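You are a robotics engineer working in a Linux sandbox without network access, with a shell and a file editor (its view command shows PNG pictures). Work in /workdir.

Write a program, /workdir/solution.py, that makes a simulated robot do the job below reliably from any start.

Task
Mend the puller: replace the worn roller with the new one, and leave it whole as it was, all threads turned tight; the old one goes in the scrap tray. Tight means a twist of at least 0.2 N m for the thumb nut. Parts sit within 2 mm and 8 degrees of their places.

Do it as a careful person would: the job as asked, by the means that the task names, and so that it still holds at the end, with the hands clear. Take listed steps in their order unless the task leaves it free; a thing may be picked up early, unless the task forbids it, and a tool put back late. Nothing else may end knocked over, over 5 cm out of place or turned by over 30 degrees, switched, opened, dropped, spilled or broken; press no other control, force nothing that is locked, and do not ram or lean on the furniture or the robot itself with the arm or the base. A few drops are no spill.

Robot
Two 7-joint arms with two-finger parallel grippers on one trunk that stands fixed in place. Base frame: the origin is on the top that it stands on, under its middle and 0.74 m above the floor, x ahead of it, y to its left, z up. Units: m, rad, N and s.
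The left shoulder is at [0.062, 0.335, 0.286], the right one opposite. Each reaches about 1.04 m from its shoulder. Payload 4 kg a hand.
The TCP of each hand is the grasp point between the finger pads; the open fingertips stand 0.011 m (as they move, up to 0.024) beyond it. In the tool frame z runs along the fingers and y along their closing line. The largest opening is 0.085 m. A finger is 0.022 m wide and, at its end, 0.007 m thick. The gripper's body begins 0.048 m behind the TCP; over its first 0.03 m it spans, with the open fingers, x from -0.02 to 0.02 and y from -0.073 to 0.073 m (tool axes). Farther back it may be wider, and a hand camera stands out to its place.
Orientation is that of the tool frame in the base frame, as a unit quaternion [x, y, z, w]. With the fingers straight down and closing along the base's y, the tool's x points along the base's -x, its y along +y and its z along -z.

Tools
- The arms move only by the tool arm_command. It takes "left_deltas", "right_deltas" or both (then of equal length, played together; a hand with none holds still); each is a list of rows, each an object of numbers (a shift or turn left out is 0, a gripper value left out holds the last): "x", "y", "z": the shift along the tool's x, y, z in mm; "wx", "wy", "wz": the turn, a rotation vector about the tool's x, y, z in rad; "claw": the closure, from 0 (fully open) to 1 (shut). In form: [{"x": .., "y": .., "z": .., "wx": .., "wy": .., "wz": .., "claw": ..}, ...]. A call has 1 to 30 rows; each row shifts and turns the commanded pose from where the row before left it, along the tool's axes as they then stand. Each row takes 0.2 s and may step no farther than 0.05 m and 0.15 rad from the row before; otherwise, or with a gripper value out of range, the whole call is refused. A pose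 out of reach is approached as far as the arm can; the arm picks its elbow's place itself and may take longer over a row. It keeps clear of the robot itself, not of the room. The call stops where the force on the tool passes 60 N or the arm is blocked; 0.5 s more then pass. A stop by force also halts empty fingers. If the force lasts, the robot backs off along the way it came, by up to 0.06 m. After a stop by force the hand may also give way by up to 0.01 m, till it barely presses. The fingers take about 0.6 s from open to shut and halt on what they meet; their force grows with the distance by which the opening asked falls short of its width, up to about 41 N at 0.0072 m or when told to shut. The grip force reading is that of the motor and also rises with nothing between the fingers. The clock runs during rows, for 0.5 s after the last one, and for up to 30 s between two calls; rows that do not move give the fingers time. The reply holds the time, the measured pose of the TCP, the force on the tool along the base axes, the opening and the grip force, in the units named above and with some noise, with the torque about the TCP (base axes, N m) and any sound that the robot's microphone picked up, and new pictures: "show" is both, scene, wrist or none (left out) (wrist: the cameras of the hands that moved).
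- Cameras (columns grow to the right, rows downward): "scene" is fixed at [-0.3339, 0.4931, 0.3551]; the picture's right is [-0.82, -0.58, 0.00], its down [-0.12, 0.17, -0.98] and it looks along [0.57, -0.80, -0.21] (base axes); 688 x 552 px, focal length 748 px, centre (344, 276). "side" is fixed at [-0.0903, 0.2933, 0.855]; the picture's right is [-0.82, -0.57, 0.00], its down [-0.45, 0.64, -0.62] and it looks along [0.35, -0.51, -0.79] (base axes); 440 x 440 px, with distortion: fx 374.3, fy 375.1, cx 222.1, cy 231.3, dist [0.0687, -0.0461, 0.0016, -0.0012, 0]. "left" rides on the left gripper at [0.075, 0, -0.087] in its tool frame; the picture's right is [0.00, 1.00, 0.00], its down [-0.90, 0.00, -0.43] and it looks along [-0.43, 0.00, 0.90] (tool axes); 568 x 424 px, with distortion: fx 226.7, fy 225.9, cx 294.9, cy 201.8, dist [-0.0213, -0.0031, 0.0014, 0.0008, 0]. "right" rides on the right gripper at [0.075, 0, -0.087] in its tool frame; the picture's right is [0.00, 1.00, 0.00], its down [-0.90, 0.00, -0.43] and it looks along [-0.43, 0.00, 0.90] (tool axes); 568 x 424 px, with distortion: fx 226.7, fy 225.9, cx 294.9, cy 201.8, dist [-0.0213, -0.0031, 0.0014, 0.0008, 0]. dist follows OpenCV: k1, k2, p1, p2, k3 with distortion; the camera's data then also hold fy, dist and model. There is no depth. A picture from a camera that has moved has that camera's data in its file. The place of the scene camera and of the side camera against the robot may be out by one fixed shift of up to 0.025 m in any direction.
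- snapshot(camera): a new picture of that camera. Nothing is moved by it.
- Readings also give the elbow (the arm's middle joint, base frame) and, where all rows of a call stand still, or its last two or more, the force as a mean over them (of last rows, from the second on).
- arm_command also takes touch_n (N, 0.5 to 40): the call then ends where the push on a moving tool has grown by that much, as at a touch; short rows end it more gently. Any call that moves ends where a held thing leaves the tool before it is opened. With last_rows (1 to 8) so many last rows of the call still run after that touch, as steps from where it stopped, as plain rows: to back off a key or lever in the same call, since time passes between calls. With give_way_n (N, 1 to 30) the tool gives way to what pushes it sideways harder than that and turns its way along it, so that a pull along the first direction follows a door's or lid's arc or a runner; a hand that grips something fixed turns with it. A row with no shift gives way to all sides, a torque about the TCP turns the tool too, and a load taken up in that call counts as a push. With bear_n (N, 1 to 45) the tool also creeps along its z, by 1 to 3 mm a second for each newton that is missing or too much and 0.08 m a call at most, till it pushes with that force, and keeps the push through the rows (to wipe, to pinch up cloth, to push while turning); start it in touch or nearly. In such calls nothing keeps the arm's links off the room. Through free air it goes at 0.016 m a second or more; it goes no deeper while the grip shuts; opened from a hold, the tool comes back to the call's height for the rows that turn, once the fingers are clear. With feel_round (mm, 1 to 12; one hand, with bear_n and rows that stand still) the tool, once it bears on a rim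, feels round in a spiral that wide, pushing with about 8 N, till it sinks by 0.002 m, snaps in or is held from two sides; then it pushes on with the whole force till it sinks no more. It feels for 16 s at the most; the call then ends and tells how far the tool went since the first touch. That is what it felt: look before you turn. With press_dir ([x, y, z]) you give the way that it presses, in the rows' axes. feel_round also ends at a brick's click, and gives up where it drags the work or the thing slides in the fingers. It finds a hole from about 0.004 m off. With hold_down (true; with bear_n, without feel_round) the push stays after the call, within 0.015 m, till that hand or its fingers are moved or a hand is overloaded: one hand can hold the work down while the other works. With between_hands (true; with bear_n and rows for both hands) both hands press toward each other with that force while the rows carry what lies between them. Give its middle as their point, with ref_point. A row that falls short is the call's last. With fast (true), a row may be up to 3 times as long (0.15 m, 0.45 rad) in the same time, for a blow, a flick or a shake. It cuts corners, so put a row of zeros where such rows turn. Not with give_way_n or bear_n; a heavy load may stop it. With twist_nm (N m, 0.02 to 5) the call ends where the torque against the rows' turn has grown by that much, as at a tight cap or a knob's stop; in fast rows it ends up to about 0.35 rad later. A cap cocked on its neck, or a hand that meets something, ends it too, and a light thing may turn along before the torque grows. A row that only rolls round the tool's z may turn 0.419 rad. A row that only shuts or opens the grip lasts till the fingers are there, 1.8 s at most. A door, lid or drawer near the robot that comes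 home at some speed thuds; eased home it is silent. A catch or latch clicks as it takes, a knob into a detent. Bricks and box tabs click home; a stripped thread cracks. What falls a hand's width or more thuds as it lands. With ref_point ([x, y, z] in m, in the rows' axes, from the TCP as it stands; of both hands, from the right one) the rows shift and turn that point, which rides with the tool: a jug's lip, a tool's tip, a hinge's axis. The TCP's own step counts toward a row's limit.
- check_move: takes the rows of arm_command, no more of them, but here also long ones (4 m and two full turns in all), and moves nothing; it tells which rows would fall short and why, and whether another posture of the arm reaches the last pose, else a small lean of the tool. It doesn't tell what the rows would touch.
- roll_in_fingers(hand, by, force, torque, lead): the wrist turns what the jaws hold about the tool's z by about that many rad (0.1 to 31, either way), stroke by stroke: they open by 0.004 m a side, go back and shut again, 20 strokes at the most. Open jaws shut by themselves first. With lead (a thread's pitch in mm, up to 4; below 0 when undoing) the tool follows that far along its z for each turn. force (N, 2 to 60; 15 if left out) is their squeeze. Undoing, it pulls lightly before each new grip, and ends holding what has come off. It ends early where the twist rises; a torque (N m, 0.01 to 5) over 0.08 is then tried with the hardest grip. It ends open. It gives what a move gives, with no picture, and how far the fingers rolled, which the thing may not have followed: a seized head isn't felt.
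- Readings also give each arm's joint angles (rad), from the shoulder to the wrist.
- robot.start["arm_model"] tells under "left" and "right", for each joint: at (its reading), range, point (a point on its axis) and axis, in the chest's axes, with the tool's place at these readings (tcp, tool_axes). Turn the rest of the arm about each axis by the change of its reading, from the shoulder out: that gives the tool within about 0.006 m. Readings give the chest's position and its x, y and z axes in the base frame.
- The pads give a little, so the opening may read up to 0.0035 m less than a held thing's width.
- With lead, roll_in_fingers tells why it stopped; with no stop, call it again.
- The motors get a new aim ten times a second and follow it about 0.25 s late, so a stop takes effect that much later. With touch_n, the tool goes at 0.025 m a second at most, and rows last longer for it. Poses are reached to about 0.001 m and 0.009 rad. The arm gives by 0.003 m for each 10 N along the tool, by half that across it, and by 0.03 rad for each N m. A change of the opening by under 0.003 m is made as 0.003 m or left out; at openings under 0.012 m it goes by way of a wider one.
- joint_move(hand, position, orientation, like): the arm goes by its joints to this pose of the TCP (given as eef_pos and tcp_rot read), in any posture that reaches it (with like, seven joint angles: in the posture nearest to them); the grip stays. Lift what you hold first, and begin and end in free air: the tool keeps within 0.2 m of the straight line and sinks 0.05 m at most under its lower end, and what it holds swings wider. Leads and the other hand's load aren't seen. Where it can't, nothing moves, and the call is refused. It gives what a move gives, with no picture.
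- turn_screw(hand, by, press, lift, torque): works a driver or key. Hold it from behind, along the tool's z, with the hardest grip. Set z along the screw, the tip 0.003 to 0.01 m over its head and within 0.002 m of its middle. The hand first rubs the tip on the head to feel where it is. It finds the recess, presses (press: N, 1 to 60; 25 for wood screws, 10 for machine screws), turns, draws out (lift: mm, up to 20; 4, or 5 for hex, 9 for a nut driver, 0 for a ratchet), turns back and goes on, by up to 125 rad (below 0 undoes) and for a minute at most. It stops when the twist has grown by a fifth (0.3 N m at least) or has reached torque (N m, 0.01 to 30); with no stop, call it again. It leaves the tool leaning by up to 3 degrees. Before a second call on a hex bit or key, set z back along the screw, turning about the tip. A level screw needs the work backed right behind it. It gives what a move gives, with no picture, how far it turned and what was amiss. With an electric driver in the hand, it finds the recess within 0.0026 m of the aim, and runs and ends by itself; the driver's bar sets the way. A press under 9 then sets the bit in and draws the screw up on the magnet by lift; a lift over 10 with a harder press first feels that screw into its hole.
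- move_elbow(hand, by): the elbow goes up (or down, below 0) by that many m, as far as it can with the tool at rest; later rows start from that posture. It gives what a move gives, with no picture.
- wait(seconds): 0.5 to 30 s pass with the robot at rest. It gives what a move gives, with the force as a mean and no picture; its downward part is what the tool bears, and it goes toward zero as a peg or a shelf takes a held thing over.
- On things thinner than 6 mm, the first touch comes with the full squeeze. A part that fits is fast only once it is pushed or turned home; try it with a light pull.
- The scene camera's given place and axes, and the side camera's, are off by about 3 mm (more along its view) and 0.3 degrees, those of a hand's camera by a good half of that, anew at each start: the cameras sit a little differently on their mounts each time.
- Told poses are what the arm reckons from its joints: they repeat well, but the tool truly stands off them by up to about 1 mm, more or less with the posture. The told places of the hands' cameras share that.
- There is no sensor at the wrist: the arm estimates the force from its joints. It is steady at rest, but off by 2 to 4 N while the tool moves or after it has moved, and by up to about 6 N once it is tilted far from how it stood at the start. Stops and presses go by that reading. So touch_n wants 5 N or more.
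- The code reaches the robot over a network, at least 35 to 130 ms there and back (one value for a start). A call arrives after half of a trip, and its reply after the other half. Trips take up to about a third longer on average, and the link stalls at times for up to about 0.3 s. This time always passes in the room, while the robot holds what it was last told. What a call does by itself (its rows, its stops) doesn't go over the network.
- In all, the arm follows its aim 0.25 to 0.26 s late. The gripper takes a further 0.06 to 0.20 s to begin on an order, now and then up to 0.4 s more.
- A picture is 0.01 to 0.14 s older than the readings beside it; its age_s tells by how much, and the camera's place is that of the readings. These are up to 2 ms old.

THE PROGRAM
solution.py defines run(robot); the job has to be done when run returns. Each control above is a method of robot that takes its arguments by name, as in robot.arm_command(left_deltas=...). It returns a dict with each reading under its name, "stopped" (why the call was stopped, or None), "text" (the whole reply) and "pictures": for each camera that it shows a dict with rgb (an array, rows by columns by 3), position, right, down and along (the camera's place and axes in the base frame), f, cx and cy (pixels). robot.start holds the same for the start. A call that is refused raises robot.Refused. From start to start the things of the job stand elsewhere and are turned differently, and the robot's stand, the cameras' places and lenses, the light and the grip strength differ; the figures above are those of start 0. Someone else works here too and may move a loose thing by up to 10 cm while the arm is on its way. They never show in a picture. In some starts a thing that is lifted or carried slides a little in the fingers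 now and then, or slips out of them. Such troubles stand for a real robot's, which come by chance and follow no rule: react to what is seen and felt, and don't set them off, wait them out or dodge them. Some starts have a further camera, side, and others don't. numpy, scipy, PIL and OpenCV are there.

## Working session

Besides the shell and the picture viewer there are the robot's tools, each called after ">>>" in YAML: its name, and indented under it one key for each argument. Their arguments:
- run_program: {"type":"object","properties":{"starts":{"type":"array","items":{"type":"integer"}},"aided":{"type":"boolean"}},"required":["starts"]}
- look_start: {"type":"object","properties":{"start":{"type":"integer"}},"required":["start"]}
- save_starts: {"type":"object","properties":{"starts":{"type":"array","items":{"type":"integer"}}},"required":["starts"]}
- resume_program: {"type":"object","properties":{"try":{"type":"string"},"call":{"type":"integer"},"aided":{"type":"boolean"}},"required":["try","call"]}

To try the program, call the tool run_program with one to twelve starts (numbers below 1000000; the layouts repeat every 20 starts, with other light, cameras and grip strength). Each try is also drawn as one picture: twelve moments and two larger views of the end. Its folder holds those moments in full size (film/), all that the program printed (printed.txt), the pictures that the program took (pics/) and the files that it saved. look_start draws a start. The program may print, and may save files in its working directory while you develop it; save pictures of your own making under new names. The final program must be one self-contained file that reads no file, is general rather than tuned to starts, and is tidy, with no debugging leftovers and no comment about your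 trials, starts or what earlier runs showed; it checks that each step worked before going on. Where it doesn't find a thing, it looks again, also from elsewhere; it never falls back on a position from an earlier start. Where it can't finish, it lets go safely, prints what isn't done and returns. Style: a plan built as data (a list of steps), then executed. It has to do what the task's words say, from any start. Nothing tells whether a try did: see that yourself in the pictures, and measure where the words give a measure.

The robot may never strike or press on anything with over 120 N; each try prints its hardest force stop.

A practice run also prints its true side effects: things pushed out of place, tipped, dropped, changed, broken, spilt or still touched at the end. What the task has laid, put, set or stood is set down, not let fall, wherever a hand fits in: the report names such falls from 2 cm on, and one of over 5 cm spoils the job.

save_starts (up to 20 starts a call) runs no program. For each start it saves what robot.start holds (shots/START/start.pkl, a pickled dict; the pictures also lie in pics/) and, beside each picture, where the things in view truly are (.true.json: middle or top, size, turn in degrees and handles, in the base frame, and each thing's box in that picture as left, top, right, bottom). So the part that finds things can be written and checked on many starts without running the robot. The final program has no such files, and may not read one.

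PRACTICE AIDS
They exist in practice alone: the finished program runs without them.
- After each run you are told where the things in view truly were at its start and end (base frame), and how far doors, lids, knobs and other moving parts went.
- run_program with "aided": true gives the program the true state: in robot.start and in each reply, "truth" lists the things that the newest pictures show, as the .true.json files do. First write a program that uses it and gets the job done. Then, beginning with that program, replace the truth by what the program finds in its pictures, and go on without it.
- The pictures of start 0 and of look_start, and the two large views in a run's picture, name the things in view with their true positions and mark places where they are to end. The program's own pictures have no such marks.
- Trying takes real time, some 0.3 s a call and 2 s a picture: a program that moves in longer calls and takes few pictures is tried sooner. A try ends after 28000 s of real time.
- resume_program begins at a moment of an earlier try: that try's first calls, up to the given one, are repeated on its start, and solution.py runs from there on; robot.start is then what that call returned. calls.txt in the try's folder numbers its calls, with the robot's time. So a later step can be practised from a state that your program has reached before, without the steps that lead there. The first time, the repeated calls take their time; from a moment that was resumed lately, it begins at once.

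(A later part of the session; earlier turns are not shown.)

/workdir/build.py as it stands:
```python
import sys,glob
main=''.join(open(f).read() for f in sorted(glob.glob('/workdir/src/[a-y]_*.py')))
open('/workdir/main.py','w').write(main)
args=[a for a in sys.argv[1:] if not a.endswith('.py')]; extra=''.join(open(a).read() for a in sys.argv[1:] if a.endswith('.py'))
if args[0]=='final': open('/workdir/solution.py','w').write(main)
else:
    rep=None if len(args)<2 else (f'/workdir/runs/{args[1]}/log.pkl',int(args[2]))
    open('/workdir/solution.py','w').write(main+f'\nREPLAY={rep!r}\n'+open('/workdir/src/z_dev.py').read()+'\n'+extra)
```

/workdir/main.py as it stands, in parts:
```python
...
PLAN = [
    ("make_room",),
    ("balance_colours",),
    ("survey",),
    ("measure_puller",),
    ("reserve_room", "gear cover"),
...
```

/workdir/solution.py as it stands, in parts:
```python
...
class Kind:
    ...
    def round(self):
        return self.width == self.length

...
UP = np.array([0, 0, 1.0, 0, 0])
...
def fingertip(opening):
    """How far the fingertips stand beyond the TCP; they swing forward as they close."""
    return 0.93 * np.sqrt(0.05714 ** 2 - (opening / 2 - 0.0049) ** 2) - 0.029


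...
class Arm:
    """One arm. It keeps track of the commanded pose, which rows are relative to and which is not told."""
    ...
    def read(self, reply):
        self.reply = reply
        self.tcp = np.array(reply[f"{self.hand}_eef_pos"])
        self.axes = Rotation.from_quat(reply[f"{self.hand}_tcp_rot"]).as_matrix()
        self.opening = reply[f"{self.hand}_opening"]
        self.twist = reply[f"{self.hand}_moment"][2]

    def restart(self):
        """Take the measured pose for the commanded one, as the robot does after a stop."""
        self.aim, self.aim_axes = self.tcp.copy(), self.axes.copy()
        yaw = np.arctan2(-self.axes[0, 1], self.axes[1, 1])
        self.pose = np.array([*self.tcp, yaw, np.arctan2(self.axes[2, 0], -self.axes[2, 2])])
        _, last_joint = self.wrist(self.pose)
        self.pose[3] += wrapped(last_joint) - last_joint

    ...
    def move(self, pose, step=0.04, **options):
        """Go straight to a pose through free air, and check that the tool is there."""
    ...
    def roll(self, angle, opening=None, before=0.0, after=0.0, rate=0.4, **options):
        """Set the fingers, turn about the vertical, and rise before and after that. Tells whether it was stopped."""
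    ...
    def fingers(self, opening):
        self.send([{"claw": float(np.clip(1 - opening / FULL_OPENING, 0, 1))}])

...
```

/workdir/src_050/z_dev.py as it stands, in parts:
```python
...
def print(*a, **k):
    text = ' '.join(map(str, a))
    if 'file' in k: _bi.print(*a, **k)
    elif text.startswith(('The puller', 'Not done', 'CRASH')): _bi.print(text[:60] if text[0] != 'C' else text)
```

>>> run_program:
  starts: [347,348,349,350,351,352,353,354,355,356,357]
  aided: false

```text
start 347: the program ran to its end; ended at 892 s after 496 calls; force stops 0; side effects: none; picture: runs/050_start347/film.png
truly, at the start (base frame, m): roller middle [0.347, -0.275, 0.015], turned -17.0 degrees; knurled wheel middle [0.29, 0.008, 0.029], turned -90.0 degrees; bearing plate middle [0.29, 0.025, 0.049], turned -90.0 degrees; large gear middle [0.29, 0.04, 0.058], turned -90.0 degrees; gear cover middle [0.29, 0.025, 0.071], turned -90.0 degrees; spacer middle [0.29, -0.035, 0.06], turned -90.0 degrees; thumb nut middle [0.29, 0.085, 0.082], turned -90.0 degrees; thumb nut middle [0.29, -0.035, 0.082], turned -90.0 degrees; worn roller middle [0.29, 0.04, 0.029], turned -90.0 degrees; scrap top [0.343, -0.174, 0.004], turned 100.0 degrees; elastic puller leaflet middle [0.579, -0.115, 0.133], turned -90.0 degrees; scrap tray middle [0.343, -0.174, 0.014], turned 100.0 degrees
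truly, at the end (base frame, m): roller middle [0.29, 0.039, 0.029], turned -16.0 degrees; knurled wheel middle [0.29, 0.008, 0.029], turned -90.0 degrees; bearing plate middle [0.29, 0.025, 0.049], turned -90.0 degrees; large gear middle [0.29, 0.04, 0.058], turned -91.0 degrees; gear cover middle [0.289, 0.025, 0.071], turned -90.0 degrees; spacer middle [0.29, -0.036, 0.06], turned -90.0 degrees; thumb nut middle [0.29, 0.085, 0.082], turned 33.0 degrees; thumb nut middle [0.29, -0.035, 0.082], turned 20.0 degrees; worn roller middle [0.341, -0.175, 0.019], turned -135.0 degrees; scrap top [0.343, -0.174, 0.004], turned 100.0 degrees; scrap tray middle [0.343, -0.174, 0.014], turned 100.0 degrees; tension unit leaflet middle [0.579, 0.485, 0.133], turned -90.0 degrees; elastic puller leaflet middle [0.579, -0.115, 0.133], turned -90.0 degrees
The puller is mended and the worn roller is in the scrap tray.

start 348: the program ran to its end; ended at 873 s after 506 calls; force stops 0; side effects: none; picture: runs/050_start348/film.png
truly, at the start (base frame, m): roller middle [0.408, 0.001, 0.015], turned 173.0 degrees; knurled wheel middle [0.29, 0.008, 0.029], turned -90.0 degrees; bearing plate middle [0.29, 0.025, 0.049], turned -90.0 degrees; large gear middle [0.29, 0.04, 0.058], turned -90.0 degrees; small gear middle [0.29, 0.008, 0.058], turned -90.0 degrees; gear cover middle [0.29, 0.025, 0.071], turned -90.0 degrees; spacer middle [0.29, 0.085, 0.06], turned -90.0 degrees; thumb nut middle [0.29, 0.085, 0.082], turned -90.0 degrees; thumb nut middle [0.29, -0.035, 0.082], turned -90.0 degrees; worn roller middle [0.29, 0.04, 0.029], turned -90.0 degrees; scrap top [0.327, -0.177, 0.004], turned -148.0 degrees; elastic puller leaflet middle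 [0.569, -0.166, 0.133], turned -91.0 degrees; scrap tray middle [0.327, -0.177, 0.014], turned -148.0 degrees; tension unit leaflet middle [0.579, 0.485, 0.133], turned -90.0 degrees
truly, at the end (base frame, m): roller middle [0.29, 0.04, 0.029], turned 83.0 degrees; knurled wheel middle [0.29, 0.008, 0.029], turned -90.0 degrees; bearing plate middle [0.29, 0.025, 0.049], turned -90.0 degrees; large gear middle [0.29, 0.04, 0.058], turned -90.0 degrees; small gear middle [0.29, 0.008, 0.058], turned -105.0 degrees; gear cover middle [0.29, 0.025, 0.071], turned -90.0 degrees; spacer middle [0.29, 0.085, 0.06], turned -90.0 degrees; thumb nut middle [0.29, 0.085, 0.082], turned 31.0 degrees; thumb nut middle [0.29, -0.035, 0.082], turned 18.0 degrees; worn roller middle [0.327, -0.177, 0.019], turned -90.0 degrees; scrap top [0.327, -0.177, 0.004], turned -148.0 degrees; scrap tray middle [0.327, -0.177, 0.014], turned -148.0 degrees; tension unit leaflet middle [0.579, 0.485, 0.133], turned -90.0 degrees; elastic puller leaflet middle [0.569, -0.166, 0.133], turned -91.0 degrees
The puller is mended and the worn roller is in the scrap tray.

start 349: the program ran to its end; ended at 3900 s after 1870 calls; force stops 0; side effects: none; picture: runs/050_start349/film.png
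truly, at the start (base frame, m): roller middle [0.382, -0.074, 0.015], turned -175.0 degrees; knurled wheel middle [0.29, 0.008, 0.029], turned -90.0 degrees; bearing plate middle [0.29, 0.025, 0.049], turned -90.0 degrees; large gear middle [0.29, 0.04, 0.058], turned -90.0 degrees; small gear middle [0.29, 0.008, 0.058], turned -90.0 degrees; gear cover middle [0.29, 0.025, 0.071], turned -90.0 degrees; spacer middle [0.29, 0.085, 0.06], turned -90.0 degrees; thumb nut middle [0.29, 0.085, 0.082], turned -90.0 degrees; thumb nut middle [0.29, -0.035, 0.082], turned -90.0 degrees; worn roller middle [0.29, 0.04, 0.029], turned -90.0 degrees; scrap top [0.42, -0.29, 0.004], turned -90.0 degrees; scrap tray middle [0.42, -0.29, 0.014], turned -90.0 degrees; elastic puller leaflet middle [0.585, -0.035, 0.133], turned -91.0 degrees
truly, at the end (base frame, m): roller middle [0.29, 0.04, 0.029], turned 169.0 degrees; knurled wheel middle [0.29, 0.008, 0.029], turned -90.0 degrees; bearing plate middle [0.291, 0.025, 0.049], turned -90.0 degrees; large gear middle [0.29, 0.04, 0.058], turned -90.0 degrees; small gear middle [0.29, 0.008, 0.058], turned -90.0 degrees; gear cover middle [0.29, 0.025, 0.071], turned -90.0 degrees; spacer middle [0.29, 0.085, 0.06], turned -90.0 degrees; thumb nut middle [0.29, 0.085, 0.082], turned 31.0 degrees; thumb nut middle [0.29, -0.035, 0.082], turned 80.0 degrees; worn roller middle [0.42, -0.29, 0.019], turned -45.0 degrees; scrap top [0.42, -0.29, 0.004], turned -90.0 degrees; tension unit leaflet middle [0.579, 0.485, 0.133], turned -90.0 degrees; elastic puller leaflet middle [0.585, -0.035, 0.133], turned -91.0 degrees
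unscrew: the left thumb nut does not come off
unscrew: the left thumb nut does not come off
unscrew: the left thumb nut does not come off
unscrew: the left thumb nut does not come off
unscrew: the left thumb nut does not come off
unscrew: the left thumb nut does not come off
unscrew: the left thumb nut does not come off
unscrew: the left thumb nut does not come off
unscrew: the left thumb nut does not come off
unscrew: the left thumb nut does not come off
The puller is mended and the worn roller is in the scrap tray.

start 350: the program ran to its end; ended at 934 s after 517 calls; force stops 0; side effects: none; picture: runs/050_start350/film.png
truly, at the start (base frame, m): roller middle [0.433, 0.027, 0.015], turned -52.0 degrees; knurled wheel middle [0.29, 0.058, 0.029], turned -90.0 degrees; bearing plate middle [0.29, 0.075, 0.049], turned -90.0 degrees; large gear middle [0.29, 0.09, 0.058], turned -90.0 degrees; gear cover middle [0.29, 0.075, 0.071], turned -90.0 degrees; spacer middle [0.29, 0.015, 0.06], turned -90.0 degrees; thumb nut middle [0.29, 0.135, 0.082], turned -90.0 degrees; thumb nut middle [0.29, 0.015, 0.082], turned -90.0 degrees; worn roller middle [0.29, 0.09, 0.029], turned -90.0 degrees; scrap top [0.324, -0.137, 0.004], turned -80.0 degrees; elastic puller leaflet middle [0.582, -0.031, 0.133], turned -89.0 degrees; scrap tray middle [0.324, -0.137, 0.014], turned -80.0 degrees; tension unit leaflet middle [0.579, 0.535, 0.133], turned -90.0 degrees
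truly, at the end (base frame, m): roller middle [0.29, 0.09, 0.029], turned -142.0 degrees; knurled wheel middle [0.29, 0.058, 0.029], turned -90.0 degrees; bearing plate middle [0.289, 0.075, 0.049], turned -90.0 degrees; large gear middle [0.29, 0.09, 0.058], turned -90.0 degrees; gear cover middle [0.29, 0.074, 0.071], turned -91.0 degrees; spacer middle [0.29, 0.015, 0.06], turned -91.0 degrees; thumb nut middle [0.29, 0.135, 0.082], turned 63.0 degrees; thumb nut middle [0.29, 0.015, 0.082], turned 34.0 degrees; worn roller middle [0.324, -0.137, 0.019], turned -135.0 degrees; scrap top [0.324, -0.137, 0.004], turned -80.0 degrees; scrap tray middle [0.324, -0.137, 0.014], turned -80.0 degrees; tension unit leaflet middle [0.579, 0.535, 0.133], turned -90.0 degrees; elastic puller leaflet middle [0.582, -0.031, 0.133], turned -89.0 degrees
put_on: the bearing plate is not between the fingers
The puller is mended and the worn roller is in the scrap tray.

start 351: the program ran to its end; ended at 897 s after 522 calls; force stops 0; side effects: none; picture: runs/050_start351/film.png
truly, at the start (base frame, m): roller middle [0.144, -0.2, 0.015], turned 17.0 degrees; knurled wheel middle [0.14, 0.058, 0.029], turned -90.0 degrees; bearing plate middle [0.14, 0.075, 0.049], turned -90.0 degrees; large gear middle [0.14, 0.09, 0.058], turned -90.0 degrees; small gear middle [0.14, 0.058, 0.058], turned -90.0 degrees; gear cover middle [0.14, 0.075, 0.071], turned -90.0 degrees; spacer middle [0.14, 0.135, 0.06], turned -90.0 degrees; spacer middle [0.14, 0.015, 0.06], turned -90.0 degrees; thumb nut middle [0.14, 0.135, 0.082], turned -90.0 degrees; thumb nut middle [0.14, 0.015, 0.082], turned -90.0 degrees; worn roller middle [0.14, 0.09, 0.029],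 turned -90.0 degrees; scrap top [0.27, -0.24, 0.004], turned -90.0 degrees; elastic puller leaflet middle [0.432, -0.099, 0.133], turned -89.0 degrees; scrap tray middle [0.27, -0.24, 0.014], turned -90.0 degrees; tension unit leaflet middle [0.429, 0.535, 0.133], turned -90.0 degrees
truly, at the end (base frame, m): roller middle [0.14, 0.09, 0.029], turned 16.0 degrees; knurled wheel middle [0.14, 0.058, 0.029], turned -90.0 degrees; bearing plate middle [0.141, 0.076, 0.049], turned -90.0 degrees; large gear middle [0.14, 0.09, 0.058], turned -90.0 degrees; small gear middle [0.14, 0.058, 0.058], turned -90.0 degrees; gear cover middle [0.14, 0.075, 0.071], turned -90.0 degrees; spacer middle [0.14, 0.135, 0.06], turned -90.0 degrees; spacer middle [0.14, 0.015, 0.06], turned -90.0 degrees; thumb nut middle [0.14, 0.135, 0.082], turned 31.0 degrees; thumb nut middle [0.14, 0.015, 0.082], turned 33.0 degrees; worn roller middle [0.268, -0.238, 0.019], turned -30.0 degrees; scrap top [0.27, -0.24, 0.004], turned -90.0 degrees; elastic puller leaflet middle [0.432, -0.099, 0.133], turned -89.0 degrees; tension unit leaflet middle [0.429, 0.535, 0.133], turned -90.0 degrees; scrap tray middle [0.27, -0.24, 0.014], turned -90.0 degrees
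The puller is mended and the worn roller is in the scrap tray.

start 352: the program ran to its end; ended at 961 s after 561 calls; force stops 0; side effects: none; picture: runs/050_start352/film.png
truly, at the start (base frame, m): roller middle [0.159, 0.171, 0.015], turned 56.0 degrees; knurled wheel middle [0.24, 0.058, 0.029], turned -90.0 degrees; bearing plate middle [0.24, 0.075, 0.049], turned -90.0 degrees; large gear middle [0.24, 0.09, 0.058], turned -90.0 degrees; gear cover middle [0.24, 0.075, 0.071], turned -90.0 degrees; spacer middle [0.24, 0.015, 0.06], turned -90.0 degrees; thumb nut middle [0.24, 0.135, 0.082], turned -90.0 degrees; thumb nut middle [0.24, 0.015, 0.082], turned -90.0 degrees; worn roller middle [0.24, 0.09, 0.029], turned -90.0 degrees; scrap top [0.37, -0.24, 0.004], turned -90.0 degrees; elastic puller leaflet middle [0.532, -0.063, 0.133], turned -90.0 degrees; tension unit leaflet middle [0.529, 0.535, 0.133], turned -90.0 degrees; scrap tray middle [0.37, -0.24, 0.014], turned -90.0 degrees
truly, at the end (base frame, m): roller middle [0.24, 0.09, 0.029], turned 56.0 degrees; knurled wheel middle [0.24, 0.058, 0.029], turned -90.0 degrees; bearing plate middle [0.24, 0.075, 0.049], turned -90.0 degrees; large gear middle [0.24, 0.09, 0.058], turned -90.0 degrees; gear cover middle [0.24, 0.076, 0.071], turned -90.0 degrees; spacer middle [0.24, 0.015, 0.06], turned -91.0 degrees; thumb nut middle [0.24, 0.135, 0.082], turned 17.0 degrees; thumb nut middle [0.24, 0.015, 0.082], turned -148.0 degrees; worn roller middle [0.367, -0.24, 0.019], turned -44.0 degrees; scrap top [0.37, -0.24, 0.004], turned -90.0 degrees; tension unit leaflet middle [0.529, 0.535, 0.133], turned -90.0 degrees; elastic puller leaflet middle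 [0.532, -0.063, 0.133], turned -90.0 degrees; scrap tray middle [0.37, -0.24, 0.014], turned -90.0 degrees
take_off: stopped in row 2 (right hand): the held thing left the tool; the commanded pose is now the measured one
take_off: stopped in row 5 (right hand): the held thing left the tool; the commanded pose is now the measured one
take_off: stopped in row 6 (right hand): the held thing left the tool; the commanded pose is now the measured one
The puller is mended and the worn roller is in the scrap tray.

start 353: the program ran to its end; ended at 863 s after 506 calls; force stops 0; side effects: none; picture: runs/050_start353/film.png
truly, at the start (base frame, m): roller middle [0.334, -0.053, 0.015], turned -140.0 degrees; knurled wheel middle [0.24, 0.058, 0.029], turned -90.0 degrees; bearing plate middle [0.24, 0.075, 0.049], turned -90.0 degrees; large gear middle [0.24, 0.09, 0.058], turned -90.0 degrees; gear cover middle [0.24, 0.075, 0.071], turned -90.0 degrees; spacer middle [0.24, 0.015, 0.06], turned -90.0 degrees; thumb nut middle [0.24, 0.135, 0.082], turned -90.0 degrees; thumb nut middle [0.24, 0.015, 0.082], turned -90.0 degrees; worn roller middle [0.24, 0.09, 0.029], turned -90.0 degrees; scrap top [0.354, -0.209, 0.004], turned -171.0 degrees; elastic puller leaflet middle [0.529, -0.065, 0.133], turned -90.0 degrees; scrap tray middle [0.354, -0.209, 0.014], turned -171.0 degrees; tension unit leaflet middle [0.529, 0.535, 0.133], turned -90.0 degrees
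truly, at the end (base frame, m): roller middle [0.24, 0.09, 0.029], turned -140.0 degrees; knurled wheel middle [0.24, 0.058, 0.029], turned -90.0 degrees; bearing plate middle [0.24, 0.075, 0.049], turned -90.0 degrees; large gear middle [0.24, 0.09, 0.058], turned -76.0 degrees; small gear middle [0.24, 0.058, 0.058], turned -120.0 degrees; gear cover middle [0.24, 0.075, 0.071], turned -90.0 degrees; spacer middle [0.24, 0.015, 0.06], turned -90.0 degrees; thumb nut middle [0.24, 0.135, 0.082], turned 32.0 degrees; thumb nut middle [0.24, 0.015, 0.082], turned 18.0 degrees; worn roller middle [0.352, -0.209, 0.019], turned -90.0 degrees; scrap top [0.354, -0.209, 0.004], turned -171.0 degrees; tension unit leaflet middle [0.529, 0.535, 0.133], turned -90.0 degrees; elastic puller leaflet middle [0.529, -0.065, 0.133], turned -90.0 degrees; scrap tray middle [0.354, -0.209, 0.014], turned -171.0 degrees
take_off: stopped in row 5 (right hand): the held thing left the tool; the commanded pose is now the measured one
The puller is mended and the worn roller is in the scrap tray.

start 354: the program ran to its end; ended at 887 s after 497 calls; force stops 0; side effects: none; picture: runs/050_start354/film.png
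truly, at the start (base frame, m): roller middle [0.36, -0.062, 0.015], turned 176.0 degrees; knurled wheel middle [0.24, 0.008, 0.029], turned -90.0 degrees; bearing plate middle [0.24, 0.025, 0.049], turned -90.0 degrees; large gear middle [0.24, 0.04, 0.058], turned -90.0 degrees; gear cover middle [0.24, 0.025, 0.071], turned -90.0 degrees; spacer middle [0.24, -0.035, 0.06], turned -90.0 degrees; thumb nut middle [0.24, 0.085, 0.082], turned -90.0 degrees; thumb nut middle [0.24, -0.035, 0.082], turned -90.0 degrees; worn roller middle [0.24, 0.04, 0.029], turned -90.0 degrees; scrap top [0.278, -0.19, 0.004], turned 23.0 degrees; elastic puller leaflet middle [0.511, -0.126, 0.133], turned -89.0 degrees; scrap tray middle [0.278, -0.19, 0.014], turned 23.0 degrees; tension unit leaflet middle [0.529, 0.485, 0.133], turned -90.0 degrees
truly, at the end (base frame, m): roller middle [0.24, 0.04, 0.029], turned 102.0 degrees; knurled wheel middle [0.24, 0.008, 0.029], turned -90.0 degrees; bearing plate middle [0.24, 0.025, 0.049], turned -90.0 degrees; gear cover middle [0.24, 0.025, 0.071], turned -91.0 degrees; spacer middle [0.24, -0.035, 0.06], turned -90.0 degrees; thumb nut middle [0.24, 0.085, 0.082], turned 34.0 degrees; thumb nut middle [0.24, -0.035, 0.082], turned 19.0 degrees; worn roller middle [0.278, -0.189, 0.019], turned -90.0 degrees; scrap top [0.278, -0.19, 0.004], turned 23.0 degrees; tension unit leaflet middle [0.529, 0.485, 0.133], turned -90.0 degrees; scrap tray middle [0.278, -0.19, 0.014], turned 23.0 degrees; elastic puller leaflet middle [0.511, -0.126, 0.133], turned -89.0 degrees
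The puller is mended and the worn roller is in the scrap tray.

start 355: the program ran to its end; ended at 909 s after 513 calls; force stops 0; side effects: none; picture: runs/050_start355/film.png
truly, at the start (base frame, m): roller middle [0.087, -0.096, 0.015], turned 153.0 degrees; knurled wheel middle [0.14, 0.058, 0.029], turned -90.0 degrees; bearing plate middle [0.14, 0.075, 0.049], turned -90.0 degrees; large gear middle [0.14, 0.09, 0.058], turned -90.0 degrees; small gear middle [0.14, 0.058, 0.058], turned -90.0 degrees; gear cover middle [0.14, 0.075, 0.071], turned -90.0 degrees; spacer middle [0.14, 0.135, 0.06], turned -90.0 degrees; thumb nut middle [0.14, 0.135, 0.082], turned -90.0 degrees; thumb nut middle [0.14, 0.015, 0.082], turned -90.0 degrees; worn roller middle [0.14, 0.09, 0.029], turned -90.0 degrees; scrap top [0.231, -0.178, 0.004], turned 76.0 degrees; elastic puller leaflet middle [0.402, -0.02, 0.133], turned -90.0 degrees; scrap tray middle [0.231, -0.178, 0.014], turned 76.0 degrees; tension unit leaflet middle [0.429, 0.535, 0.133], turned -90.0 degrees
truly, at the end (base frame, m): roller middle [0.14, 0.09, 0.029], turned 168.0 degrees; knurled wheel middle [0.14, 0.058, 0.029], turned -90.0 degrees; bearing plate middle [0.141, 0.076, 0.049], turned -90.0 degrees; large gear middle [0.14, 0.09, 0.058], turned -60.0 degrees; small gear middle [0.14, 0.058, 0.058], turned -89.0 degrees; gear cover middle [0.14, 0.075, 0.071], turned -91.0 degrees; spacer middle [0.14, 0.135, 0.06], turned -90.0 degrees; thumb nut middle [0.14, 0.135, 0.082], turned 33.0 degrees; thumb nut middle [0.14, 0.015, 0.082], turned 33.0 degrees; worn roller middle [0.229, -0.178, 0.019], turned -90.0 degrees; scrap top [0.231, -0.178, 0.004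], turned 76.0 degrees; elastic puller leaflet middle [0.402, -0.02, 0.133], turned -90.0 degrees; tension unit leaflet middle [0.429, 0.535, 0.133], turned -90.0 degrees; scrap tray middle [0.231, -0.178, 0.014], turned 76.0 degrees
The puller is mended and the worn roller is in the scrap tray.

start 356: the program ran to its end; ended at 912 s after 511 calls; force stops 0; side effects: none; picture: runs/050_start356/film.png
truly, at the start (base frame, m): roller middle [0.278, 0.037, 0.015], turned 111.0 degrees; knurled wheel middle [0.14, 0.058, 0.029], turned -90.0 degrees; bearing plate middle [0.14, 0.075, 0.049], turned -90.0 degrees; large gear middle [0.14, 0.09, 0.058], turned -90.0 degrees; gear cover middle [0.14, 0.075, 0.071], turned -90.0 degrees; spacer middle [0.14, 0.135, 0.06], turned -90.0 degrees; thumb nut middle [0.14, 0.135, 0.082], turned -90.0 degrees; thumb nut middle [0.14, 0.015, 0.082], turned -90.0 degrees; worn roller middle [0.14, 0.09, 0.029], turned -90.0 degrees; scrap top [0.184, -0.106, 0.004], turned -16.0 degrees; tension unit leaflet middle [0.429, 0.535, 0.133], turned -90.0 degrees; elastic puller leaflet middle [0.429, -0.065, 0.133], turned -90.0 degrees; scrap tray middle [0.184, -0.106, 0.014], turned -16.0 degrees
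truly, at the end (base frame, m): roller middle [0.14, 0.09, 0.029], turned 36.0 degrees; knurled wheel middle [0.14, 0.058, 0.029], turned -90.0 degrees; bearing plate middle [0.14, 0.075, 0.049], turned -90.0 degrees; large gear middle [0.14, 0.09, 0.058], turned -90.0 degrees; gear cover middle [0.14, 0.074, 0.071], turned -90.0 degrees; spacer middle [0.14, 0.135, 0.06], turned -90.0 degrees; thumb nut middle [0.14, 0.135, 0.082], turned 3.0 degrees; thumb nut middle [0.14, 0.015, 0.082], turned 35.0 degrees; worn roller middle [0.182, -0.105, 0.019], turned -90.0 degrees; scrap top [0.184, -0.106, 0.004], turned -16.0 degrees; elastic puller leaflet middle [0.429, -0.065, 0.133], turned -90.0 degrees; scrap tray middle [0.184, -0.106, 0.014], turned -16.0 degrees; tension unit leaflet middle [0.429, 0.535, 0.133], turned -90.0 degrees
The puller is mended and the worn roller is in the scrap tray.

start 357: the program ran to its end; ended at 863 s after 499 calls; force stops 0; side effects: none; picture: runs/050_start357/film.png
truly, at the start (base frame, m): roller middle [0.321, 0.128, 0.015], turned 149.0 degrees; knurled wheel middle [0.19, 0.008, 0.029], turned -90.0 degrees; bearing plate middle [0.19, 0.025, 0.049], turned -90.0 degrees; large gear middle [0.19, 0.04, 0.058], turned -90.0 degrees; small gear middle [0.19, 0.008, 0.058], turned -90.0 degrees; gear cover middle [0.19, 0.025, 0.071], turned -90.0 degrees; spacer middle [0.19, 0.085, 0.06], turned -90.0 degrees; spacer middle [0.19, -0.035, 0.06], turned -90.0 degrees; thumb nut middle [0.19, 0.085, 0.082], turned -90.0 degrees; thumb nut middle [0.19, -0.035, 0.082], turned -90.0 degrees; worn roller middle [0.19, 0.04, 0.029], turned -90.0 degrees; scrap top [0.32, -0.29, 0.004],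 turned -90.0 degrees; elastic puller leaflet middle [0.479, -0.115, 0.133], turned -90.0 degrees; scrap tray middle [0.32, -0.29, 0.014], turned -90.0 degrees; tension unit leaflet middle [0.479, 0.485, 0.133], turned -90.0 degrees
truly, at the end (base frame, m): roller middle [0.19, 0.04, 0.029], turned 149.0 degrees; knurled wheel middle [0.19, 0.008, 0.029], turned -90.0 degrees; bearing plate middle [0.19, 0.025, 0.049], turned -90.0 degrees; large gear middle [0.19, 0.04, 0.058], turned -91.0 degrees; small gear middle [0.19, 0.008, 0.058], turned -90.0 degrees; gear cover middle [0.19, 0.025, 0.071], turned -91.0 degrees; spacer middle [0.19, 0.085, 0.06], turned -90.0 degrees; spacer middle [0.19, -0.035, 0.06], turned -90.0 degrees; thumb nut middle [0.19, 0.085, 0.082], turned 64.0 degrees; thumb nut middle [0.19, -0.035, 0.082], turned 34.0 degrees; worn roller middle [0.321, -0.29, 0.019], turned -45.0 degrees; scrap top [0.32, -0.29, 0.004], turned -90.0 degrees; tension unit leaflet middle [0.479, 0.485, 0.133], turned -90.0 degrees; elastic puller leaflet middle [0.479, -0.115, 0.133], turned -90.0 degrees; scrap tray middle [0.32, -0.29, 0.014], turned -90.0 degrees
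The puller is mended and the worn roller is in the scrap tray.
```

```bash
cd /workdir && md5sum solution.py final_050.py
```

```text
9c04ec54d77f8c704403d16a6dceec45  solution.py
9c04ec54d77f8c704403d16a6dceec45  final_050.py
```

```bash
cd /workdir && md5sum solution.py && sed -n 60,125p runs/050_start349/calls.txt | awk '{printf "%s:%s:%s  ", $1,$2,substr($4,1,5)} END{print ""}'; grep -n -v arm_command runs/050_start349/calls.txt | awk '{printf "%s:%s:%s  ", $1,$2,substr($4,1,5)} END{print ""}' | cut -c1-700
```

```text
9c04ec54d77f8c704403d16a6dceec45  solution.py
60:165.1:arm_c  61:168.6:arm_c  62:171.7:arm_c  63:172.8:arm_c  64:173.7:arm_c  65:177.2:arm_c  66:180.5:arm_c  67:181.5:arm_c  68:182.5:arm_c  69:186.0:arm_c  70:189.3:arm_c  71:190.3:arm_c  72:191.3:arm_c  73:195.2:arm_c  74:198.5:arm_c  75:199.4:arm_c  76:200.4:arm_c  77:203.5:arm_c  78:206.6:arm_c  79:207.7:arm_c  80:208.7:arm_c  81:211.8:arm_c  82:215.0:arm_c  83:216.0:arm_c  84:217.0:arm_c  85:220.5:arm_c  86:223.8:arm_c  87:224.8:arm_c  88:225.7:arm_c  89:229.3:arm_c  90:232.7:arm_c  91:233.6:arm_c  92:234.6:arm_c  93:237.7:arm_c  94:241.0:arm_c  95:242.0:arm_c  96:242.9:arm_c  97:246.5:arm_c  98:249.9:arm_c  99:250.8:arm_c  100:251.8:arm_c  101:254.9:arm_c  102:258.2:arm_c  103:259.2:arm_c  104:260.1:arm_c  105:263.9:arm_c  106:267.4:arm_c  107:268.3:arm_c  108:269.3:arm_c  109:272.8:arm_c  110:275.9:arm_c  111:276.9:arm_c  112:277.9:arm_c  113:281.4:arm_c  114:284.5:arm_c  115:285.5:arm_c  116:286.5:arm_c  117:290.1:arm_c  118:293.4:arm_c  119:294.3:arm_c  120:295.3:arm_c  121:297.2:arm_c  122:298.2:check  123:300.0:arm_c  124:301.0:arm_c  125:303.6:arm_c  
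2:2:3.0:joint  4:4:8.9:joint  24:24:59.8:check  25:25:61.4:check  122:122:298.2:check  1475:1475:3289.4:check  1488:1488:3310.1:check  1501:1501:3328.1:check  1514:1514:3346.3:check  1527:1527:3365.2:check  1540:1540:3387.1:check  1553:1553:3408.4:check  1560:1560:3417.2:check  1570:1570:3435.9:check  1580:1580:3448.9:check  1599:1599:3471.9:check  1624:1624:3502.9:check  1643:1643:3524.3:check  1663:1663:3545.6:check  1681:1681:3565.3:check  1699:1699:3585.1:check  1723:1723:3611.0:check  1741:1741:3629.2:check  1858:1858:3885.2:check  1862:1862:3889.6:check  1865:1865:3891.5:check  
```

View /workdir/runs/050_start349/film.png

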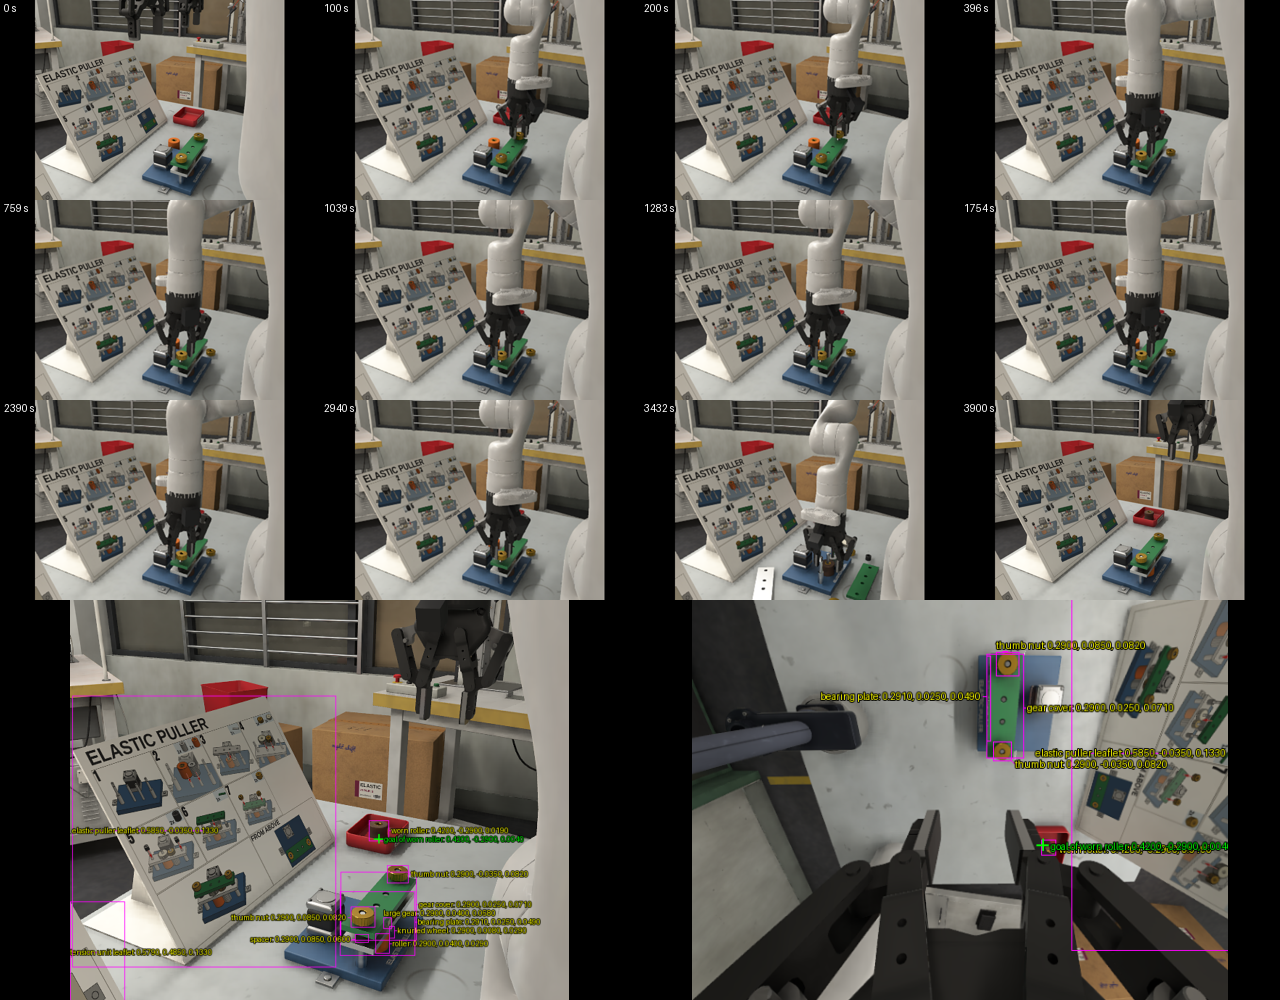

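```bash
cd /workdir && sed -n 24,33p runs/050_start349/calls.txt | tr '\n' ';'; echo; sed -n 120,136p runs/050_start349/calls.txt | tr '\n' ';'; cat > exp/nut349.py <<'EOF'

def run(robot):
    arm = Arm(robot, "right")
    print('start', arm.pose.round(4), arm.opening)
    def nut():
        t = robot.snapshot(camera='scene').get('truth') or []
        return [(u['centre'], u['yaw']) for u in t if u['name'] == 'thumb nut' and abs(u['centre'][1] - 0.085) < 0.01]
    def log(tag):
        r = arm.reply
        print(tag, (1000 * arm.tcp).round(1), 'op', arm.opening, 'grip', r['right_grasp_force'], 'F', r['right_force'], 'Mz', arm.twist, nut())
    pose = np.array([0.29, 0.085, 0.090 - 0.012 + fingertip(0.026), -1.25 * np.pi, 0])
    arm.fingers(0.04)
    arm.move(pose + UP * 0.03); arm.move(pose, 0.01); log('there')
    for n in range(2):
        arm.roll(np.pi, opening=0); log('fast stroke')
        arm.roll(-np.pi, opening=0.036)
    arm.fingers(0); log('shut')
    tw = []
    for n in range(10):
        arm.roll(0.08, rate=0.05); tw.append(arm.twist)
    print(tw); log('slow')
    arm.roll(-0.8, opening=0.036)
    r = robot.roll_in_fingers(hand='right', by=-1.5, force=60, torque=1.0, lead=-1.25)
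    arm.read(r); arm.restart(); print([l for l in r['text'].split('\n') if not l.startswith(('left', 'right_', 'chest'))]); log('rif')
EOF
cat final_050.py exp/nut349.py > solution.py
```

```text
24 59.8 s check_move;25 61.4 s check_move;26 62.8 s arm_command;27 63.6 s arm_command;28 67.7 s arm_command;29 69.4 s arm_command;30 73.0 s arm_command;31 76.2 s arm_command;32 79.5 s arm_command;33 83.1 s arm_command;
120 295.3 s arm_command;121 297.2 s arm_command;122 298.2 s check_move;123 300.0 s arm_command;124 301.0 s arm_command;125 303.6 s arm_command;126 305.0 s arm_command;127 306.1 s arm_command;128 306.9 s arm_command;129 307.7 s arm_command;130 308.7 s arm_command;131 312.7 s arm_command;132 314.3 s arm_command;133 318.1 s arm_command;134 321.3 s arm_command;135 324.5 s arm_command;136 329.2 s arm_command;
```

>>> resume_program:
  try: "050_start349"
  call: 131
  aided: true

```text
start 349: the program ran to its end; ended at 352 s after 26 calls; force stops 0; side effects: none; picture: runs/051_start349/film.png
truly, at the start (base frame, m): roller middle [0.382, -0.074, 0.015], turned -175.0 degrees; knurled wheel middle [0.29, 0.008, 0.029], turned -90.0 degrees; bearing plate middle [0.29, 0.025, 0.049], turned -90.0 degrees; large gear middle [0.29, 0.04, 0.058], turned -90.0 degrees; small gear middle [0.29, 0.008, 0.058], turned -90.0 degrees; gear cover middle [0.29, 0.025, 0.071], turned -90.0 degrees; spacer middle [0.29, 0.085, 0.06], turned -90.0 degrees; thumb nut middle [0.29, 0.085, 0.082], turned -90.0 degrees; thumb nut middle [0.29, -0.035, 0.082], turned -90.0 degrees; worn roller middle [0.29, 0.04, 0.029], turned -90.0 degrees; scrap top [0.42, -0.29, 0.004], turned -90.0 degrees; scrap tray middle [0.42, -0.29, 0.014], turned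 -90.0 degrees; elastic puller leaflet middle [0.585, -0.035, 0.133], turned -91.0 degrees
truly, at the end (base frame, m): roller middle [0.382, -0.074, 0.015], turned -175.0 degrees; knurled wheel middle [0.29, 0.008, 0.029], turned -90.0 degrees; bearing plate middle [0.29, 0.025, 0.049], turned -90.0 degrees; large gear middle [0.29, 0.04, 0.058], turned -90.0 degrees; small gear middle [0.29, 0.008, 0.058], turned -90.0 degrees; gear cover middle [0.29, 0.025, 0.071], turned -90.0 degrees; spacer middle [0.29, 0.085, 0.06], turned -90.0 degrees; thumb nut middle [0.29, 0.085, 0.084], turned 49.0 degrees; thumb nut middle [0.269, -0.092, 0.008], turned 55.0 degrees; worn roller middle [0.29, 0.04, 0.029], turned -90.0 degrees; scrap top [0.42, -0.29, 0.004], turned -90.0 degrees; elastic puller leaflet middle [0.585, -0.035, 0.133], turned -91.0 degrees; tension unit leaflet middle [0.579, 0.485, 0.133], turned -90.0 degrees; scrap tray middle [0.42, -0.29, 0.014], turned -90.0 degrees
start [ 2.8900e-01  8.5600e-02  1.2800e-01 -3.9301e+00 -2.9000e-03] 0.04
there [289.2  85.  101.8] op 0.04 grip 0.0 F [-0.9, -0.5, 2.9] Mz 0.28 [([0.29, 0.085, 0.082], -90.0)]
fast stroke [289.1  86.7 103.9] op 0.0264 grip 41.2 F [-2.8, 2.4, 4.4] Mz 0.05 [([0.29, 0.085, 0.083], 92.0)]
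fast stroke [288.7  87.  104.5] op 0.026 grip 40.9 F [-3.3, -1.7, 4.8] Mz 0.03 [([0.29, 0.085, 0.084], -83.0)]
shut [289.8  83.7 101.3] op 0.0256 grip 40.9 F [-2.2, -0.3, 1.7] Mz -0.07 [([0.29, 0.085, 0.084], -82.0)]
[-0.01, 0.0, -0.03, -0.06, 0.02, 0.15, 0.13, 0.03, -0.01, 0.04]
slow [290.   84.9 101.6] op 0.0256 grip 41.9 F [-1.2, 0.7, 1.7] Mz 0.04 [([0.29, 0.085, 0.084], -36.0)]
['t: 352.3', 'fingers rolled: -1.501', 'strokes: 2']
rif [288.4  84.6 102.2] op 0.0404 grip 0.0 F [-0.7, 0.5, -0.1] Mz 0.01 [([0.29, 0.085, 0.084], 49.0)]
```

```bash
cd /workdir && cp final_050.py solution.py
```

```text
(no output)
```

```bash
cd /workdir && cat > exp/first.py <<'EOF'
PLAN[:] = PLAN[1:PLAN.index(("take_off", "left thumb nut"))]
ATTEMPTS = 1
EOF
python3 build.py dev exp/first.py
```

```text
(no output)
```

>>> resume_program:
  try: "050_start349"
  call: 4
  aided: true

```text
start 349: the program ran to its end; ended at 435 s after 168 calls; force stops 0; side effects: none; picture: runs/052_start349/film.png
truly, at the start (base frame, m): roller middle [0.382, -0.074, 0.015], turned -175.0 degrees; knurled wheel middle [0.29, 0.008, 0.029], turned -90.0 degrees; bearing plate middle [0.29, 0.025, 0.049], turned -90.0 degrees; large gear middle [0.29, 0.04, 0.058], turned -90.0 degrees; small gear middle [0.29, 0.008, 0.058], turned -90.0 degrees; gear cover middle [0.29, 0.025, 0.071], turned -90.0 degrees; spacer middle [0.29, 0.085, 0.06], turned -90.0 degrees; thumb nut middle [0.29, 0.085, 0.082], turned -90.0 degrees; thumb nut middle [0.29, -0.035, 0.082], turned -90.0 degrees; worn roller middle [0.29, 0.04, 0.029], turned -90.0 degrees; scrap top [0.42, -0.29, 0.004], turned -90.0 degrees; scrap tray middle [0.42, -0.29, 0.014], turned -90.0 degrees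; elastic puller leaflet middle [0.585, -0.035, 0.133], turned -91.0 degrees
truly, at the end (base frame, m): roller middle [0.382, -0.074, 0.015], turned -175.0 degrees; knurled wheel middle [0.29, 0.008, 0.029], turned -90.0 degrees; bearing plate middle [0.29, 0.025, 0.049], turned -90.0 degrees; large gear middle [0.29, 0.04, 0.058], turned -90.0 degrees; small gear middle [0.29, 0.008, 0.058], turned -90.0 degrees; gear cover middle [0.29, 0.025, 0.071], turned -90.0 degrees; spacer middle [0.29, 0.085, 0.06], turned -90.0 degrees; thumb nut middle [0.29, 0.085, 0.09], turned -80.0 degrees; thumb nut middle [0.27, -0.092, 0.008], turned -126.0 degrees; worn roller middle [0.29, 0.04, 0.029], turned -90.0 degrees; scrap top [0.42, -0.29, 0.004], turned -90.0 degrees; tension unit leaflet middle [0.579, 0.485, 0.133], turned -90.0 degrees; elastic puller leaflet middle [0.585, -0.035, 0.133], turned -91.0 degrees
Not done: unscrew left thumb nut
```

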